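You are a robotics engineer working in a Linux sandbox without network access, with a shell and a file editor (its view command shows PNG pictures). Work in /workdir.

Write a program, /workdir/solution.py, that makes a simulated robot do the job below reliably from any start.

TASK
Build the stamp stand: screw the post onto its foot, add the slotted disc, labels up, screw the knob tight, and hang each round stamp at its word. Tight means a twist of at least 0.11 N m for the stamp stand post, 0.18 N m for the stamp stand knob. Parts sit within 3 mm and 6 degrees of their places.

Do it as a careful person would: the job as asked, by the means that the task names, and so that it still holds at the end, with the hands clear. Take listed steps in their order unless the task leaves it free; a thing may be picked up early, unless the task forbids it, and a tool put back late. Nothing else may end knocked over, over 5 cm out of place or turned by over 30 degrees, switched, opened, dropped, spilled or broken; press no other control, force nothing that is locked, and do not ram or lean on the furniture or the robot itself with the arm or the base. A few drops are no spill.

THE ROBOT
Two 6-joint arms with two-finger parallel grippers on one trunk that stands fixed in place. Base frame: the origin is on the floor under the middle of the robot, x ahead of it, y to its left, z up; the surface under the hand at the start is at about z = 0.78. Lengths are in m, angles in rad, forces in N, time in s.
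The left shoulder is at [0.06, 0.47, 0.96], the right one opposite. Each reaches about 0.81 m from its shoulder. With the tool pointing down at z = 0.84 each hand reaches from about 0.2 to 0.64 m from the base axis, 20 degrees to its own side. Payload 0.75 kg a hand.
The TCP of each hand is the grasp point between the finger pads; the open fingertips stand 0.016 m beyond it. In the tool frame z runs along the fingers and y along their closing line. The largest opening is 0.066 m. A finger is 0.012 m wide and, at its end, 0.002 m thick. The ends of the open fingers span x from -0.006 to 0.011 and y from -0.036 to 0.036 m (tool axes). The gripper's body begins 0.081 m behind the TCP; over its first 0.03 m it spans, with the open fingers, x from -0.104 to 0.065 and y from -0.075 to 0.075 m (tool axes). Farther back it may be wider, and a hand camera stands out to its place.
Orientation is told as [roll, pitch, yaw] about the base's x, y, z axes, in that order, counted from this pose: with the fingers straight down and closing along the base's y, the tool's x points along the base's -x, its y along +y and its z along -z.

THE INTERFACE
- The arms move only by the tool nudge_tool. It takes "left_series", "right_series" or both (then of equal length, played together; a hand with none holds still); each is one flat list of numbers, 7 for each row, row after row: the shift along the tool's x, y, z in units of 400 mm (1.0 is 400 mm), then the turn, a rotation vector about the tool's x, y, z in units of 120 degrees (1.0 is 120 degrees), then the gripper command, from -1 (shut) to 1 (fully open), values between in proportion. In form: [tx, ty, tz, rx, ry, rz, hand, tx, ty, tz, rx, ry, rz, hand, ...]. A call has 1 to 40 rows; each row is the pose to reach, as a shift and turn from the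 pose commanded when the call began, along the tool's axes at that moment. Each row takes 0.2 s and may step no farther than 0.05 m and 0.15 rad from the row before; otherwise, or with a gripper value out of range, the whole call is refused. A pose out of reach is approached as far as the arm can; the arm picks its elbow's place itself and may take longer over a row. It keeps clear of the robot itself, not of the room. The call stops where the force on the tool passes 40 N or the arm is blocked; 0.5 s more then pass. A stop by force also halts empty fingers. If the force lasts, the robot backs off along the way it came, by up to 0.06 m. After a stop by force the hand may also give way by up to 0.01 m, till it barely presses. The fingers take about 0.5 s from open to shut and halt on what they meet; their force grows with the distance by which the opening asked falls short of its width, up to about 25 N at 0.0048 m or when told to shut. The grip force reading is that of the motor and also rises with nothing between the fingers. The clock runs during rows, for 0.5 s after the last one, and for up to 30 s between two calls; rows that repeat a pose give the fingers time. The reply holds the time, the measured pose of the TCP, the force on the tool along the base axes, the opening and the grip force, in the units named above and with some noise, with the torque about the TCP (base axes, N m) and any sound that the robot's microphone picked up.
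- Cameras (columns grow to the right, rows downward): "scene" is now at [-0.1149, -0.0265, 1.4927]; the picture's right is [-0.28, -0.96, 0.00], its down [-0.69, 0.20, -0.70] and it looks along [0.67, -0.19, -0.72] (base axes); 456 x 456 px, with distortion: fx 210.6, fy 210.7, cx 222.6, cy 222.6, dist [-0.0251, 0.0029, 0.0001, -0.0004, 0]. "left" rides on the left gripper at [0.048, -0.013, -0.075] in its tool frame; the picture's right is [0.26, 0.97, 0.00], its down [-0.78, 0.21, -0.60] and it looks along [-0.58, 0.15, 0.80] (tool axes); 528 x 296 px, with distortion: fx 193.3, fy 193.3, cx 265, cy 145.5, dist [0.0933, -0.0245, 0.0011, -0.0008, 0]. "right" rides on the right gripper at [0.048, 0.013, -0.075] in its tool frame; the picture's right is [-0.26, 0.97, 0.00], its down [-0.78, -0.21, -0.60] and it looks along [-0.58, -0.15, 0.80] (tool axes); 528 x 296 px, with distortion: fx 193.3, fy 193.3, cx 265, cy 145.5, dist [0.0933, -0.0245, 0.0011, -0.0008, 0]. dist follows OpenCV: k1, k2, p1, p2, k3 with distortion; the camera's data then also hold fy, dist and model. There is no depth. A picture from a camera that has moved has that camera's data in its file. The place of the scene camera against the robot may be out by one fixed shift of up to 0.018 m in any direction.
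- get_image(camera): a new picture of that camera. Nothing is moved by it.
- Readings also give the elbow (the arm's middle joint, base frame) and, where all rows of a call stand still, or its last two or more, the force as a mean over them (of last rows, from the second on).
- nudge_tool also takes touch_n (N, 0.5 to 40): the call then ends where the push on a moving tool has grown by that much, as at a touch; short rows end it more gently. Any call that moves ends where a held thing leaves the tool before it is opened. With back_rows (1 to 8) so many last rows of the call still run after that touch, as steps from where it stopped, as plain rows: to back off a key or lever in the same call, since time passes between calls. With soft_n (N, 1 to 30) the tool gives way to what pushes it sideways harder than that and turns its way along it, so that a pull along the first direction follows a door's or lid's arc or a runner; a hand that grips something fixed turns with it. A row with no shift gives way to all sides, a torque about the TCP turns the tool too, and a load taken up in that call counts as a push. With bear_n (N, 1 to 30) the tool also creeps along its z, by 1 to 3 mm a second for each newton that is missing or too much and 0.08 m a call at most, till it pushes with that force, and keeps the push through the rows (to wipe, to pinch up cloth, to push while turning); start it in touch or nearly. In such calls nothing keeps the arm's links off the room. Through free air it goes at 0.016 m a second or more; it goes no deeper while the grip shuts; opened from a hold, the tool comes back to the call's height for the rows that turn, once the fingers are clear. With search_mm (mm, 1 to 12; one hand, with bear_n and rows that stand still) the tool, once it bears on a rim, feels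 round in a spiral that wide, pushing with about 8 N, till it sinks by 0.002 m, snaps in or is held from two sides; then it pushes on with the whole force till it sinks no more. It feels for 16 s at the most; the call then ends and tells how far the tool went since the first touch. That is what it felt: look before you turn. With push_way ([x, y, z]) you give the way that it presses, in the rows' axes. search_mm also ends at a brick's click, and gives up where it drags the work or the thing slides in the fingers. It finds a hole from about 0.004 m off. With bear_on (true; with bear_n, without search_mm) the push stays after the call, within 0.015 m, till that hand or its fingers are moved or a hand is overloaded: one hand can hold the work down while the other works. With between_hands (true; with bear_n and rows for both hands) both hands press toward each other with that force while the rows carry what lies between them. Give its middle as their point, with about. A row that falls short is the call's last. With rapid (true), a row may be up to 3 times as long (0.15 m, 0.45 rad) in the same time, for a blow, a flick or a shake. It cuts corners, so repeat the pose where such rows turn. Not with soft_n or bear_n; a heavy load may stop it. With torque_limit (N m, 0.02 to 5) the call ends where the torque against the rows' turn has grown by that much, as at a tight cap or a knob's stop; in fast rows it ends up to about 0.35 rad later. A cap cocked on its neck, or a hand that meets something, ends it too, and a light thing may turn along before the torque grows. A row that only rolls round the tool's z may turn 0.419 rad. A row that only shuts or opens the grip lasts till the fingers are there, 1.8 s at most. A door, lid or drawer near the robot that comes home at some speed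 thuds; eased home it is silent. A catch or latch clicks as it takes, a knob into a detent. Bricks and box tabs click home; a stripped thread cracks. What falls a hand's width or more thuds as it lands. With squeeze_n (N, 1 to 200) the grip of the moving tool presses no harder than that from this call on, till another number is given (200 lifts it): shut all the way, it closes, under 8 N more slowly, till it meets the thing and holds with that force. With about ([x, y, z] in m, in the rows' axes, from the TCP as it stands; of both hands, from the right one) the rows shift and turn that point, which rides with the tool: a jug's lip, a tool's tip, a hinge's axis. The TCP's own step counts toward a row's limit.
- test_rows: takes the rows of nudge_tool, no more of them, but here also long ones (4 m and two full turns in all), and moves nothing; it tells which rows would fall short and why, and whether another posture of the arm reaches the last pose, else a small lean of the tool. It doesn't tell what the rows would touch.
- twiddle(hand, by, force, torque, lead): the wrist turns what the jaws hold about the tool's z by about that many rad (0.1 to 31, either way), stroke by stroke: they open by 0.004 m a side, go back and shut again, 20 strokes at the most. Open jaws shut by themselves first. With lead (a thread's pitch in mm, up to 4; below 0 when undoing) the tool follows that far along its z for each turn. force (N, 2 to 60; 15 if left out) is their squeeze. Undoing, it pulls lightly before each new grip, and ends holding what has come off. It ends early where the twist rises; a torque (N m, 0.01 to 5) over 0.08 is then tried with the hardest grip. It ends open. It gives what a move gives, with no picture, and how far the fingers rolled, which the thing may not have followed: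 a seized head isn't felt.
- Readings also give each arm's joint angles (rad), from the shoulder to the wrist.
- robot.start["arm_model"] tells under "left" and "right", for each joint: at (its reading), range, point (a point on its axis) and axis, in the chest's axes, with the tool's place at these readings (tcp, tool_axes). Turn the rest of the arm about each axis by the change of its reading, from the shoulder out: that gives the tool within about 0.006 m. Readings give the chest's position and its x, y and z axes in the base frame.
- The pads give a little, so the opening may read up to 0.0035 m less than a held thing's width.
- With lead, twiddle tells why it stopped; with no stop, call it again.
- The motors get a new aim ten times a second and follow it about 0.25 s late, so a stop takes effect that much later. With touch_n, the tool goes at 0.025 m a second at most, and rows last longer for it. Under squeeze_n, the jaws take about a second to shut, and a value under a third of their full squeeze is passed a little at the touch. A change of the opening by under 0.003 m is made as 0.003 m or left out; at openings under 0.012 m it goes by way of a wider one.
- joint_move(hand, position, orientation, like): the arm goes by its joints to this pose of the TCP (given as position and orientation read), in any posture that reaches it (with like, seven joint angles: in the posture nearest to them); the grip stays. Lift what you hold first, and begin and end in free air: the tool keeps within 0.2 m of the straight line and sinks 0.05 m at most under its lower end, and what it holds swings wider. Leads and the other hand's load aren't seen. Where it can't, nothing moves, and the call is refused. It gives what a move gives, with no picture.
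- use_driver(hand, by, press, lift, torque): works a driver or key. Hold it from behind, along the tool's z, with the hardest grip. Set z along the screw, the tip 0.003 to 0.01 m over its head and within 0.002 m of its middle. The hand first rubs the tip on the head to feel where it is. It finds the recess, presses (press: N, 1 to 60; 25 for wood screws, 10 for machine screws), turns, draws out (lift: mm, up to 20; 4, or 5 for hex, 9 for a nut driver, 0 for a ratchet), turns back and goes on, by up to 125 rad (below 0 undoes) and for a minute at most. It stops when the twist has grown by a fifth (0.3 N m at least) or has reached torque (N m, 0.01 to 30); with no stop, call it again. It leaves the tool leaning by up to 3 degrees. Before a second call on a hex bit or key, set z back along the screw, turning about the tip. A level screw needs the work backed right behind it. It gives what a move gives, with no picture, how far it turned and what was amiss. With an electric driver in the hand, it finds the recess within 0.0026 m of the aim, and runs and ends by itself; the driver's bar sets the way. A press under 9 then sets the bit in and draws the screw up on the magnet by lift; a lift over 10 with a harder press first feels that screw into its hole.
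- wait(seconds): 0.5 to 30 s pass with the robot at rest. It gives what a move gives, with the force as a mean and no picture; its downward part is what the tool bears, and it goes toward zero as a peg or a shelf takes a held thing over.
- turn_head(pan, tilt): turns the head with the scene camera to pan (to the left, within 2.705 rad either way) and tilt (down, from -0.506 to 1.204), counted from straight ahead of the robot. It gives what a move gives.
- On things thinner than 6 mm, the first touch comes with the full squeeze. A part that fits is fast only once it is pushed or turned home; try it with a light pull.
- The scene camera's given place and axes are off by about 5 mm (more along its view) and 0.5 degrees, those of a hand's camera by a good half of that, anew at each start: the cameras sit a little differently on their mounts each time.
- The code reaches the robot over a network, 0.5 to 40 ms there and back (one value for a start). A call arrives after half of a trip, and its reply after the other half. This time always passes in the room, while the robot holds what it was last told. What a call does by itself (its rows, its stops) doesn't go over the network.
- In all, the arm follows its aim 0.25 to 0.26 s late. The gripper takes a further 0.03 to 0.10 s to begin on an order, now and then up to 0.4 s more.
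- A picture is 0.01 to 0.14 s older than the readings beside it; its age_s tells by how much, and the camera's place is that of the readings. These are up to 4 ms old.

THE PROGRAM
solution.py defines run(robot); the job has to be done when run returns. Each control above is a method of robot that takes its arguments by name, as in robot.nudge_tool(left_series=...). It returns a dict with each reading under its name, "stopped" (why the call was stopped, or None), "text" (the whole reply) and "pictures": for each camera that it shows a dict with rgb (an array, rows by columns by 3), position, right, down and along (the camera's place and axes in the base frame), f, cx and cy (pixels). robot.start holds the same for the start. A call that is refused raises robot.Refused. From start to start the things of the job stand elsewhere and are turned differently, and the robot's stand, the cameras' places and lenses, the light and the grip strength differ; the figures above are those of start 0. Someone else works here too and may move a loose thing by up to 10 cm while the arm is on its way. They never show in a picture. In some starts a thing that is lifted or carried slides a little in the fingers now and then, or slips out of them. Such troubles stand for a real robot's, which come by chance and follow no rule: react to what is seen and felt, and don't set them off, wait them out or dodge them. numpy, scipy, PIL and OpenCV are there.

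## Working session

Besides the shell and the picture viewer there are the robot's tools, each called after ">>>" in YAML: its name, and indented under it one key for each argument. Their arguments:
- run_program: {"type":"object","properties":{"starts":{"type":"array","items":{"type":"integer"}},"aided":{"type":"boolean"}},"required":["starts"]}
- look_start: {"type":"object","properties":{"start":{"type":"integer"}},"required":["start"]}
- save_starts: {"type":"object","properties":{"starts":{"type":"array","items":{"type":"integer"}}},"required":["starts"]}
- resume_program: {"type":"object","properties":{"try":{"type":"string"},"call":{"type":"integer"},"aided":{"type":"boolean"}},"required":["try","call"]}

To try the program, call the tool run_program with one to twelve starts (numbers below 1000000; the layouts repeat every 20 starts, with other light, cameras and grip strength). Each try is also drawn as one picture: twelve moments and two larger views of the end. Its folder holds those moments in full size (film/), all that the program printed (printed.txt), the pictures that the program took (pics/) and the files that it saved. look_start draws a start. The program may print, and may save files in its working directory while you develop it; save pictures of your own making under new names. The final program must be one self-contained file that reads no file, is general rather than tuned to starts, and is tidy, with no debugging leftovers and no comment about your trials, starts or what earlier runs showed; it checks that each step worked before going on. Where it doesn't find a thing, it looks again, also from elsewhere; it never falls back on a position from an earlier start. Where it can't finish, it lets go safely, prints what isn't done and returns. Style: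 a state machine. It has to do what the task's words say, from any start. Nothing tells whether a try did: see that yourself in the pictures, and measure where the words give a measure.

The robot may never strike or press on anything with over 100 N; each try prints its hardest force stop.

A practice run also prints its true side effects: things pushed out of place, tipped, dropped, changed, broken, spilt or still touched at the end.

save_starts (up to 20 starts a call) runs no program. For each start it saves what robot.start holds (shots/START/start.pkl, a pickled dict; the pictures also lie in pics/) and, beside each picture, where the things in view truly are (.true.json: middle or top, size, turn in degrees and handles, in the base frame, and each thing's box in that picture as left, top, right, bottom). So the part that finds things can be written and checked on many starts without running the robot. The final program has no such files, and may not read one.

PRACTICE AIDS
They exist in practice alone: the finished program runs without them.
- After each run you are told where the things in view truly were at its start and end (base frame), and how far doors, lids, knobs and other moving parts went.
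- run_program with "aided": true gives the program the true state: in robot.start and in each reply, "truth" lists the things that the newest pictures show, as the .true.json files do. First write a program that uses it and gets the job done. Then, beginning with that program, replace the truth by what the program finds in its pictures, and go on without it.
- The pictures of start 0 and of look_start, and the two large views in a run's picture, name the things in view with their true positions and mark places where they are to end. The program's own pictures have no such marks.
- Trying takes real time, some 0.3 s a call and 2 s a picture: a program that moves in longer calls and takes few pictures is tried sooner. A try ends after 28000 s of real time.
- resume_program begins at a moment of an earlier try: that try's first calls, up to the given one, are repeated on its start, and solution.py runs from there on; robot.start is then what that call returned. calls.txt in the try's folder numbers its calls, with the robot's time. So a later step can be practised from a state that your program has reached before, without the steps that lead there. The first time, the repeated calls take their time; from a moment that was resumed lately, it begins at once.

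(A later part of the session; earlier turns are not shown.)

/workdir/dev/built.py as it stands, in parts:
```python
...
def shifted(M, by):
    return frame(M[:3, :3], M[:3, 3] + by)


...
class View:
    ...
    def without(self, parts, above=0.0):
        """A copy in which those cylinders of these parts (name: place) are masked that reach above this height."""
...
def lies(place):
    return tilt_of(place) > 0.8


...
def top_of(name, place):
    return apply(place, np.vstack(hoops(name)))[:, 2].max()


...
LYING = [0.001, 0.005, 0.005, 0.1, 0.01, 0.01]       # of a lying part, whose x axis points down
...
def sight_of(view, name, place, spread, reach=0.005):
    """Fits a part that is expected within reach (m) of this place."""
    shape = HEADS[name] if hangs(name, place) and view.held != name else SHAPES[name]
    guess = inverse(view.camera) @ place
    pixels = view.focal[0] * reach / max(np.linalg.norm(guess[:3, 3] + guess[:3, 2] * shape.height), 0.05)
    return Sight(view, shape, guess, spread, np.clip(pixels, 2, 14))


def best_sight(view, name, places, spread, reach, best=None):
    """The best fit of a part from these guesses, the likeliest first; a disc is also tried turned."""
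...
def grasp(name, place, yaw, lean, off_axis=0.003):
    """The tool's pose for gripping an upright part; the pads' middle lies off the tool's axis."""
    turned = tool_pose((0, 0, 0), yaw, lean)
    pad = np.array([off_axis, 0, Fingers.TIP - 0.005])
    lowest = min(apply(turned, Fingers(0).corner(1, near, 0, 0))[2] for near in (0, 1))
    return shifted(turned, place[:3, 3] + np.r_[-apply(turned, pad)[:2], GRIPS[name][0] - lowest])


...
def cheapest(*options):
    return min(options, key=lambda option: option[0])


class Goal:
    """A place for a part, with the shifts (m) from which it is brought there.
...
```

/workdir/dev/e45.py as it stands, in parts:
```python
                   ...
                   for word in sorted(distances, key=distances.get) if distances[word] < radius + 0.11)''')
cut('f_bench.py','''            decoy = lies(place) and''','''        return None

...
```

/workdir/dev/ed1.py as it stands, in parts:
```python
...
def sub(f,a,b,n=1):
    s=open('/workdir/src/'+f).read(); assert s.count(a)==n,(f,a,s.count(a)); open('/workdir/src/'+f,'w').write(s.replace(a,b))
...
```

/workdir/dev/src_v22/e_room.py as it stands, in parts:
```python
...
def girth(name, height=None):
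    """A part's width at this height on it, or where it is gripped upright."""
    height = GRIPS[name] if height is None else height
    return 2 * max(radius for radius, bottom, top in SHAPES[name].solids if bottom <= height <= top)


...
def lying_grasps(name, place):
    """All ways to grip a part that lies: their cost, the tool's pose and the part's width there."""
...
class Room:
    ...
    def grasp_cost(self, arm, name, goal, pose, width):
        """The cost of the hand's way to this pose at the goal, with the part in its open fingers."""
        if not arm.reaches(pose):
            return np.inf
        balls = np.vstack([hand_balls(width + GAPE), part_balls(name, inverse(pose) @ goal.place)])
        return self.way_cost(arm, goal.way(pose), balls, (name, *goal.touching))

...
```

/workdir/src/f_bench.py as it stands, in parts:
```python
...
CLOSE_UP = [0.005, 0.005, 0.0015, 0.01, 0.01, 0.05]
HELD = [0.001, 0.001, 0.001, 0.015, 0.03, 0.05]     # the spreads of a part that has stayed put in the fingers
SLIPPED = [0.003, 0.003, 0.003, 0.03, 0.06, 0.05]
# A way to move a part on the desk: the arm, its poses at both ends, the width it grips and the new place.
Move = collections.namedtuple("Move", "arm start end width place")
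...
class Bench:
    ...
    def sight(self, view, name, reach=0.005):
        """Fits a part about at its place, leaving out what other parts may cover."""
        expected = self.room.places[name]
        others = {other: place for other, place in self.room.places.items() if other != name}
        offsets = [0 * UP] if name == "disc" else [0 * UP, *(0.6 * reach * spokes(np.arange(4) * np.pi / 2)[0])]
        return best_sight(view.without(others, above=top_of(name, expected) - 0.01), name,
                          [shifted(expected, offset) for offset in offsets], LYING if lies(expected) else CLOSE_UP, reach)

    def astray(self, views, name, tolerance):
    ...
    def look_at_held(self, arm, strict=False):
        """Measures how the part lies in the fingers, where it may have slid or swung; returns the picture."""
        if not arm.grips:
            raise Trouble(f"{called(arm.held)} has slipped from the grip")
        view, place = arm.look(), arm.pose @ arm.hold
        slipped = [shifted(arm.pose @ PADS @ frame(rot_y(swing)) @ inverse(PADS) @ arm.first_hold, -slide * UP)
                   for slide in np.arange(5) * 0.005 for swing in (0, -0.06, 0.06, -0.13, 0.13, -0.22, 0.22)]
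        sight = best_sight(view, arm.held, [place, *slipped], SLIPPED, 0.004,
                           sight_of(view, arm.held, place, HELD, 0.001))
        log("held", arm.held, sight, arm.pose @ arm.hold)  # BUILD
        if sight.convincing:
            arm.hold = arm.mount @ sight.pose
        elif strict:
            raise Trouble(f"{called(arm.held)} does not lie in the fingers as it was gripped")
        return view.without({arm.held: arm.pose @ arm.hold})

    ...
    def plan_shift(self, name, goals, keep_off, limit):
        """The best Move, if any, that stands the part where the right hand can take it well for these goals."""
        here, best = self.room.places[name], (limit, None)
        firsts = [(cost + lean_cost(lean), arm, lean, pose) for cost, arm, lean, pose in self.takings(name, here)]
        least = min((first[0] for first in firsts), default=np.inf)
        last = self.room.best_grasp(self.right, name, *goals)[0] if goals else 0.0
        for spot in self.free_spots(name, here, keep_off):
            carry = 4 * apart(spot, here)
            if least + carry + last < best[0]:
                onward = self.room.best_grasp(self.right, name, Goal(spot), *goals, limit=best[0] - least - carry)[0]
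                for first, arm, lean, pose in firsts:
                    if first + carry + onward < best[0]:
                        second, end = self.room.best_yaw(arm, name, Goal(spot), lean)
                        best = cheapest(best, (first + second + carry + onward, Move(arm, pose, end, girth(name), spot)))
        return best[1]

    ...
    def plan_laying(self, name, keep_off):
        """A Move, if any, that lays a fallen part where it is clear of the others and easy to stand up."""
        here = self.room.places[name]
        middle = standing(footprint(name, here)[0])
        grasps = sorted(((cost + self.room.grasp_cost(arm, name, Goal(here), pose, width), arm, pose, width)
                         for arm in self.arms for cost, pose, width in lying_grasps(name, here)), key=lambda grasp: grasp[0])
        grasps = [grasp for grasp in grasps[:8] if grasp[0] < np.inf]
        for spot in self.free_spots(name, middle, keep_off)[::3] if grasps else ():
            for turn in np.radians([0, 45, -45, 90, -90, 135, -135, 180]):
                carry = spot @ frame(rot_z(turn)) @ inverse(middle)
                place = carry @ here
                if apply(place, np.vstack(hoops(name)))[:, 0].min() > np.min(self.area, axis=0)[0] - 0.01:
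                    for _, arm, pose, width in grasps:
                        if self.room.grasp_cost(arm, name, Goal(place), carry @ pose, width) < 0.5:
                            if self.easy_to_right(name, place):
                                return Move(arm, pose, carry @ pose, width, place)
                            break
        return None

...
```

```bash
cd /workdir; cat dev/ed1.py; cat dev/m34.py; cat dev/sum.py; cd dev; python3 m34.py 028; python3 m34.py 026; grep -h "short" ../runs/02[68]_*/dev.txt | grep knob | cut -c1-200 | head -70
```

```text
import re
def sub(f,a,b,n=1):
    s=open('/workdir/src/'+f).read(); assert s.count(a)==n,(f,a,s.count(a)); open('/workdir/src/'+f,'w').write(s.replace(a,b))
def cut(f,a,b,new):
    s=open('/workdir/src/'+f).read(); i=s.index(a); j=s.index(b,i) if b else len(s); open('/workdir/src/'+f,'w').write(s[:i]+new+s[j:])
from harness import *
import glob,re
for d in sorted(glob.glob('/workdir/runs/'+sys.argv[1]+'_*')):
    if not os.path.exists(d+'/dev.txt') or not os.path.exists(d+'/log.pkl'): continue
    L=open(d+'/dev.txt').read().split('\n'); out=[]
    for n in('post','disc','knob'):
        t=[l.split()[-1] for l in L if f' take {n} ' in l]
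        out.append('%s %s x%d'%(n,'/'.join(x[:5] for x in t),sum(f' over {n} ' in l for l in L)))
    q=np.array([[r[s+'_joint angles'] for s in('left','right')] for n,name,k,r in readlog(os.path.basename(d)) if 'left_position' in r])
    print(os.path.basename(d),'|'.join('%-26s'%o for o in out),'minpitch',q[:,:,5].min(0),'maxroll',abs(q[:,:,4]).max(0),'shifts',sum(' shift ' in l for l in L))
import sys,re,glob
for d in sorted(glob.glob(f'/workdir/runs/{sys.argv[1]}_*')):
    L=open(d+'/dev.txt').read().split('\n'); out=[]; tw=[]
    tries={n:sum(f' over {n} ' in l for l in L) for n in('post','disc','knob')}
    for l in L:
        if ' stroke ' in l and 'True' in l: tw.append('|%.2f:'%float(l.split()[6]))
        if ' tighten ' in l: tw.append('%.2f'%float(l.split()[3]))
    hung=[[float(x) for x in re.search(r'\[([^\[]*?)\] \w+ \[',l[l.index('hung'):]).group(1).split()] for l in L if ' hung ' in l and re.search(r'\[([^\[]*?)\] \w+ \[',l[l.index('hung'):])]
    print(d.split('/')[-1],list(tries.values()),' '.join(tw),'hung',len(hung),'out %.1f..%.1f'%(min(h[0] for h in hung),max(h[0] for h in hung)) if hung else '','shifts',sum(' shift ' in l for l in L),[l for l in L if 'TROUBLE' in l])
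028_start222 post 42 x1                |disc 0 x1                 |knob 42 x1                 minpitch [0.94 0.61] maxroll [0.35 0.43] shifts 2
028_start223 post 22 x1                |disc 0 x2                 |knob None x1               minpitch [0.89 0.62] maxroll [0.35 0.41] shifts 2
028_start224 post 42 x1                |disc 0 x1                 |knob None x1               minpitch [0.85 0.85] maxroll [0.35 0.39] shifts 3
028_start225 post 42 x2                |disc 0 x1                 |knob 8.538 x1              minpitch [1.09 0.54] maxroll [0.35 0.27] shifts 3
028_start226 post 42/42 x1             |disc 0 x1                 |knob None x1               minpitch [0.76 0.72] maxroll [0.35 0.47] shifts 3
028_start227 post None x1              |disc 0 x1                 |knob None x1               minpitch [0.88 0.59] maxroll [0.35 0.33] shifts 3
028_start228 post 12/12 x1             |disc 0 x1                 |knob 32 x1                 minpitch [0.9  0.72] maxroll [0.35 0.42] shifts 1
028_start229 post 22 x1                |disc 0 x1                 |knob 22 x1                 minpitch [0.85 0.75] maxroll [0.35 0.2 ] shifts 2
028_start232 post 8.538 x1             |disc 0 x1                 |knob None/0 x8             minpitch [0.91 0.58] maxroll [0.35 0.41] shifts 1
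028_start233 post 22 x1                |disc 0 x1                 |knob 32 x1                 minpitch [1.02 0.62] maxroll [0.35 0.22] shifts 2
028_start234 post 22 x1                |disc 0 x1                 |knob 0 x1                  minpitch [0.99 0.62] maxroll [0.35 0.55] shifts 1
028_start235 post 12 x1                |disc 0 x1                 |knob None x1               minpitch [0.87 0.64] maxroll [0.35 0.26] shifts 1
026_start110 post 32 x1                |disc 0 x1                 |knob 12 x1                 minpitch [1.34 0.65] maxroll [0.35 0.31] shifts 1
026_start111 post 12 x1                |disc 0 x1                 |knob 22 x1                 minpitch [1.03 0.64] maxroll [0.35 0.58] shifts 1
026_start116 post None x1              |disc 0 x1                 |knob 22 x2                 minpitch [0.81 0.55] maxroll [0.34 0.45] shifts 3
026_start200 post 32 x1                |disc 0 x1                 |knob None x1               minpitch [0.52 0.57] maxroll [1.04 0.4 ] shifts 2
026_start218 post 32 x1                |disc 0 x1                 |knob None x1               minpitch [0.99 0.67] maxroll [0.35 0.45] shifts 2
026_start61 post 22 x2                |disc 0 x1                 |knob 22 x1                 minpitch [0.91 0.59] maxroll [0.35 0.31] shifts 2
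[205 336] short -0.1537 [-0.5   0.17 -0.55] [-1.8, -2.2, -1.5] knob [357, -237, 924] y71 t0; disc [358, -236, 897] y105 t0
[207 338] short 3.39 [-0.36  0.24  3.17] [-1.0, -0.9, 4.7] knob [357, -236, 924] y71 t0; disc [358, -236, 897] y105 t0
[220 335] short 1.364 [-0.37 -0.24  1.7 ] [5.5, 3.7, 4.8] knob [423, -162, 924] y-78 t0; disc [423, -162, 897] y164 t0
[222 336] short 5.563 [-0.47 -0.4   6.04] [2.5, 2.7, 10.3] knob [424, -162, 924] y-78 t0; disc [423, -162, 897] y164 t0
[252 390] short 4.176 [-1.32  0.19  4.5 ] [1.6, 1.4, -0.3] knob [456, -152, 927] y-116 t1; disc [457, -153, 897] y-49 t0
[261 400] short 1.132 [0.17 0.6  1.08] [-2.3, -0.5, 0.5] knob [457, -152, 924] y-116 t0; disc [457, -153, 897] y-49 t0
[263 401] short 5.194 [0.12 0.61 5.11] [-10.1, -6.3, -6.2] knob [457, -152, 924] y-116 t0; disc [457, -153, 897] y-49 t0
[209 363] short 0.5638 [-0.53 -0.19  0.41] [-1.3, -1.0, -1.6] knob [334, -170, 924] y99 t0; disc [334, -170, 897] y27 t0
[211 364] short 4.384 [-0.6  -0.08  4.41] [-3.9, -6.5, -0.3] knob [334, -170, 924] y99 t0; disc [334, -170, 897] y27 t0
[226 360] short 0.5928 [-0.42  0.39  1.57] [3.2, 2.4, 1.1] knob [422, -187, 924] y47 t0; disc [421, -187, 897] y134 t0
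[228 361] short 5.602 [-0.48  0.4   5.66] [-5.6, -4.8, -2.8] knob [422, -187, 924] y47 t0; disc [421, -187, 897] y134 t0
[224 362] short -0.01231 [-0.28  0.54  0.21] [3.6, 3.4, 4.0] knob [395, -200, 924] y64 t0; disc [395, -201, 897] y-164 t0
[226 364] short 4.08 [-0.48  0.71  4.33] [-4.8, -5.0, -4.9] knob [395, -200, 924] y63 t0; disc [395, -201, 897] y-164 t0
[254 386] short 0.5723 [-0.24 -0.45  0.22] [-0.4, 0.2, 1.8] knob [443, -199, 924] y59 t0; disc [443, -198, 897] y12 t0
[256 387] short 4.228 [-0.23 -0.41  4.19] [-6.1, -5.5, 1.8] knob [443, -199, 924] y59 t0; disc [443, -198, 897] y12 t0
[220 351] short 1.119 [-0.38  0.08  0.85] [1.5, 2.2, 5.6] knob [363, -154, 924] y-154 t0; disc [364, -154, 897] y12 t0
[222 353] short 4.828 [-0.4   0.1   4.85] [-2.2, -0.2, 4.4] knob [363, -154, 924] y-154 t0; disc [364, -154, 897] y12 t0
[211 348] short 0.917 [-0.61 -0.42  1.12] [-6.1, -2.7, -3.4] knob [437, -196, 924] y-156 t0; disc [437, -196, 897] y-122 t0
[213 350] short 5.236 [-0.73 -0.13  6.22] [-3.4, -2.6, 3.3] knob [437, -196, 924] y-156 t1; disc [437, -196, 897] y-122 t0
[239 374] short 0.6412 [-0.02 -0.1   0.8 ] [4.4, 1.9, 5.0] knob [421, -241, 924] y84 t0; disc [421, -241, 897] y100 t0
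[241 375] short 4.836 [-0.25 -0.25  5.06] [-2.6, -2.6, 2.4] knob [421, -241, 924] y84 t0; disc [421, -241, 897] y100 t0
[257 457] short 1.232 [-0.57 -0.27  1.2 ] [0.6, 0.1, 3.9] knob [324, -165, 924] y-20 t0; disc [324, -165, 897] y-154 t0
[259 459] short 5.276 [-0.64 -0.2   5.3 ] [-5.7, -6.5, -3.3] knob [324, -165, 924] y-20 t0; disc [324, -165, 897] y-154 t0
[223 358] short 0.5839 [-0.39  0.67  0.97] [7.3, 6.3, 6.7] knob [452, -174, 924] y-71 t0; disc [452, -174, 897] y-30 t0
[225 360] short 5.155 [-0.34  0.87  5.  ] [-6.2, -4.7, -0.5] knob [452, -174, 924] y-71 t0; disc [452, -175, 897] y-30 t0
[248 403] short 0.1342 [-0.52 -0.02  0.36] [2.5, 2.6, 2.0] knob [331, -180, 924] y-112 t0; disc [332, -180, 897] y13 t0
[250 404] short 4.487 [-0.53 -0.04  4.46] [-5.5, -4.4, 1.2] knob [331, -180, 924] y-112 t0; disc [332, -180, 897] y13 t0
[223 346] short 1.036 [0.26 0.29 0.96] [2.9, 1.3, 2.8] knob [354, -220, 924] y44 t0; disc [353, -220, 897] y107 t0
[225 347] short 5.042 [0.34 0.31 4.92] [-1.3, -2.1, 4.9] knob [354, -220, 924] y44 t0; disc [353, -220, 897] y107 t0
[195 315] short 3.936 [-0.08  0.61  3.74] [-3.7, -2.8, 3.4] knob [367, -200, 926] y62 t2; disc [367, -200, 897] y-91 t0
[207 329] short 4.35 [1.51 0.33 4.49] [2.9, 3.6, 9.2] knob [369, -200, 927] y62 t4; disc [367, -200, 897] y-91 t0
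[213 335] short 3.406 [-0.46  0.76  3.81] [2.7, 2.3, 6.5] knob [367, -199, 926] y62 t5; disc [367, -200, 897] y-91 t0
[219 341] short 5.143 [-1.49 -1.85  5.03] [-3.9, -2.2, 1.7] knob [366, -202, 928] y62 t5; disc [367, -200, 897] y-91 t0
[225 347] short 4.372 [0.88 1.57 4.47] [1.0, 0.9, 10.1] knob [368, -198, 927] y62 t5; disc [367, -200, 897] y-91 t0
[231 353] short 2.506 [-0.2  -0.26  2.43] [-0.3, -1.6, 0.7] knob [366, -200, 925] y62 t5; disc [366, -200, 897] y-91 t0
[240 363] short 2.275 [-0.09 -0.6   2.51] [-3.7, -3.4, 1.9] knob [367, -200, 925] y62 t5; disc [366, -200, 897] y-91 t0
[289 458] short 0.8934 [-0.35 -0.59  1.19] [-4.5, -3.4, -8.5] knob [366, -201, 924] y60 t0; disc [366, -200, 897] y-91 t0
[291 460] short 5.09 [-0.6  -0.49  5.91] [-2.0, -2.8, 2.5] knob [366, -200, 924] y60 t0; disc [366, -200, 897] y-91 t0
[234 353] short 0.7103 [-0.53 -0.    0.6 ] [-3.5, -1.8, 2.3] knob [455, -229, 924] y23 t0; disc [456, -228, 897] y99 t0
[236 354] short 4.574 [-0.49  0.07  4.57] [-3.8, -2.7, 2.1] knob [455, -229, 924] y22 t0; disc [456, -228, 897] y99 t0
[203 324] short 0.914 [-0.19 -0.11  0.9 ] [-0.8, -1.5, 1.0] knob [311, -305, 924] y102 t0; disc [311, -305, 897] y12 t0
[205 326] short 4.596 [-0.22 -0.22  5.09] [-3.4, -2.9, 7.7] knob [311, -305, 924] y102 t0; disc [311, -305, 897] y12 t0
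[200 329] short 0.2156 [0.3  0.28 0.83] [-0.2, 0.8, -1.9] knob [323, -177, 924] y169 t0; disc [323, -177, 897] y7 t0
[202 331] short 4.816 [0.42 0.6  4.87] [1.2, 1.6, 7.5] knob [324, -177, 924] y168 t0; disc [323, -177, 897] y7 t0
```

```bash
cd /workdir/dev; cat > e46.py <<'EOF'
from ed1 import *
sub('f_bench.py','''HELD = [0.001, 0.001, 0.001, 0.015, 0.03, 0.05]     # the spreads of a part that has stayed put in the fingers
SLIPPED = [0.003, 0.003, 0.003, 0.03, 0.06, 0.05]
''','''HELD = np.array([0.001, 0.001, 0.001, 0.015, 0.03, 0.05])  # the spreads of a part that has stayed put in the fingers
SLIPPED = np.array([0.003, 0.003, 0.003, 0.03, 0.06, 0.05])
''')
sub('f_bench.py','''        sight = best_sight(view, arm.held, [place, *slipped], SLIPPED, 0.004,
                           sight_of(view, arm.held, place, HELD, 0.001))
''','''        scale = [1, 1, 1, 0.1, 0.1, 1] if arm.held == "knob" else 1  # it is too short to show a slight tilt
        sight = best_sight(view, arm.held, [place, *slipped], SLIPPED * scale, 0.004,
                           sight_of(view, arm.held, place, HELD * scale, 0.001))
''')
sub('f_bench.py','''        return best_sight(view.without(others, above=top_of(name, expected) - 0.01), name,
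                          [shifted(expected, offset) for offset in offsets], LYING if lies(expected) else CLOSE_UP, reach)
''','''        guesses, spread = [shifted(expected, offset) for offset in offsets], LYING if lies(expected) else CLOSE_UP
        return best_sight(view.without(others, above=top_of(name, expected) - 0.01), name, guesses, spread, reach)
''')
sub('f_bench.py','''                        best = cheapest(best, (first + second + carry + onward, Move(arm, pose, end, girth(name), spot)))
''','''                        move = Move(arm, pose, end, girth(name), spot)
                        best = cheapest(best, (first + second + carry + onward, move))
''')
sub('f_bench.py','''        grasps = sorted(((cost + self.room.grasp_cost(arm, name, Goal(here), pose, width), arm, pose, width)
                         for arm in self.arms for cost, pose, width in lying_grasps(name, here)), key=lambda grasp: grasp[0])
        grasps = [grasp for grasp in grasps[:8] if grasp[0] < np.inf]
''','''        grasps = [(cost + self.room.grasp_cost(arm, name, Goal(here), pose, width), arm, pose, width)
                  for arm in self.arms for cost, pose, width in lying_grasps(name, here)]
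        grasps = sorted((option for option in grasps if option[0] < np.inf), key=lambda option: option[0])[:8]
''')
EOF
python3 e46.py; python3 build.py; awk 'length>120{print FILENAME": "FNR": "length": "$0}' built.py; python3 names.py; cat names.py | head -30; diff full.py ../solution.py && echo same
```

```text
2197 lines; longest 120
undefined set()
unused ['_']
unknown attrs set()
import ast,builtins,sys
t=ast.parse(open('/workdir/dev/built.py').read())
defined=set(dir(builtins)); attrs=set(); used=set(); usedattr=set()
for n in ast.walk(t):
    if isinstance(n,(ast.FunctionDef,ast.ClassDef)): defined.add(n.name); attrs.add(n.name)
    elif isinstance(n,ast.arg): defined.add(n.arg)
    elif isinstance(n,ast.alias): defined.add(n.asname or n.name)
    elif isinstance(n,ast.ExceptHandler) and n.name: defined.add(n.name)
    elif isinstance(n,ast.Name): (used if isinstance(n.ctx,ast.Load) else defined).add(n.id)
    elif isinstance(n,ast.Attribute): (usedattr if isinstance(n.ctx,ast.Load) else attrs).add(n.attr)
print('undefined',used-defined); print('unused',sorted((defined-set(dir(builtins))|attrs)-used-usedattr))
own={n.attr for n in ast.walk(t) if isinstance(n,ast.Attribute) and ast.unparse(n.value).split('.')[-1] in('self','arm','bench','room','view','sight','plan','goal')}
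print('unknown attrs',own-attrs-defined)
same
```

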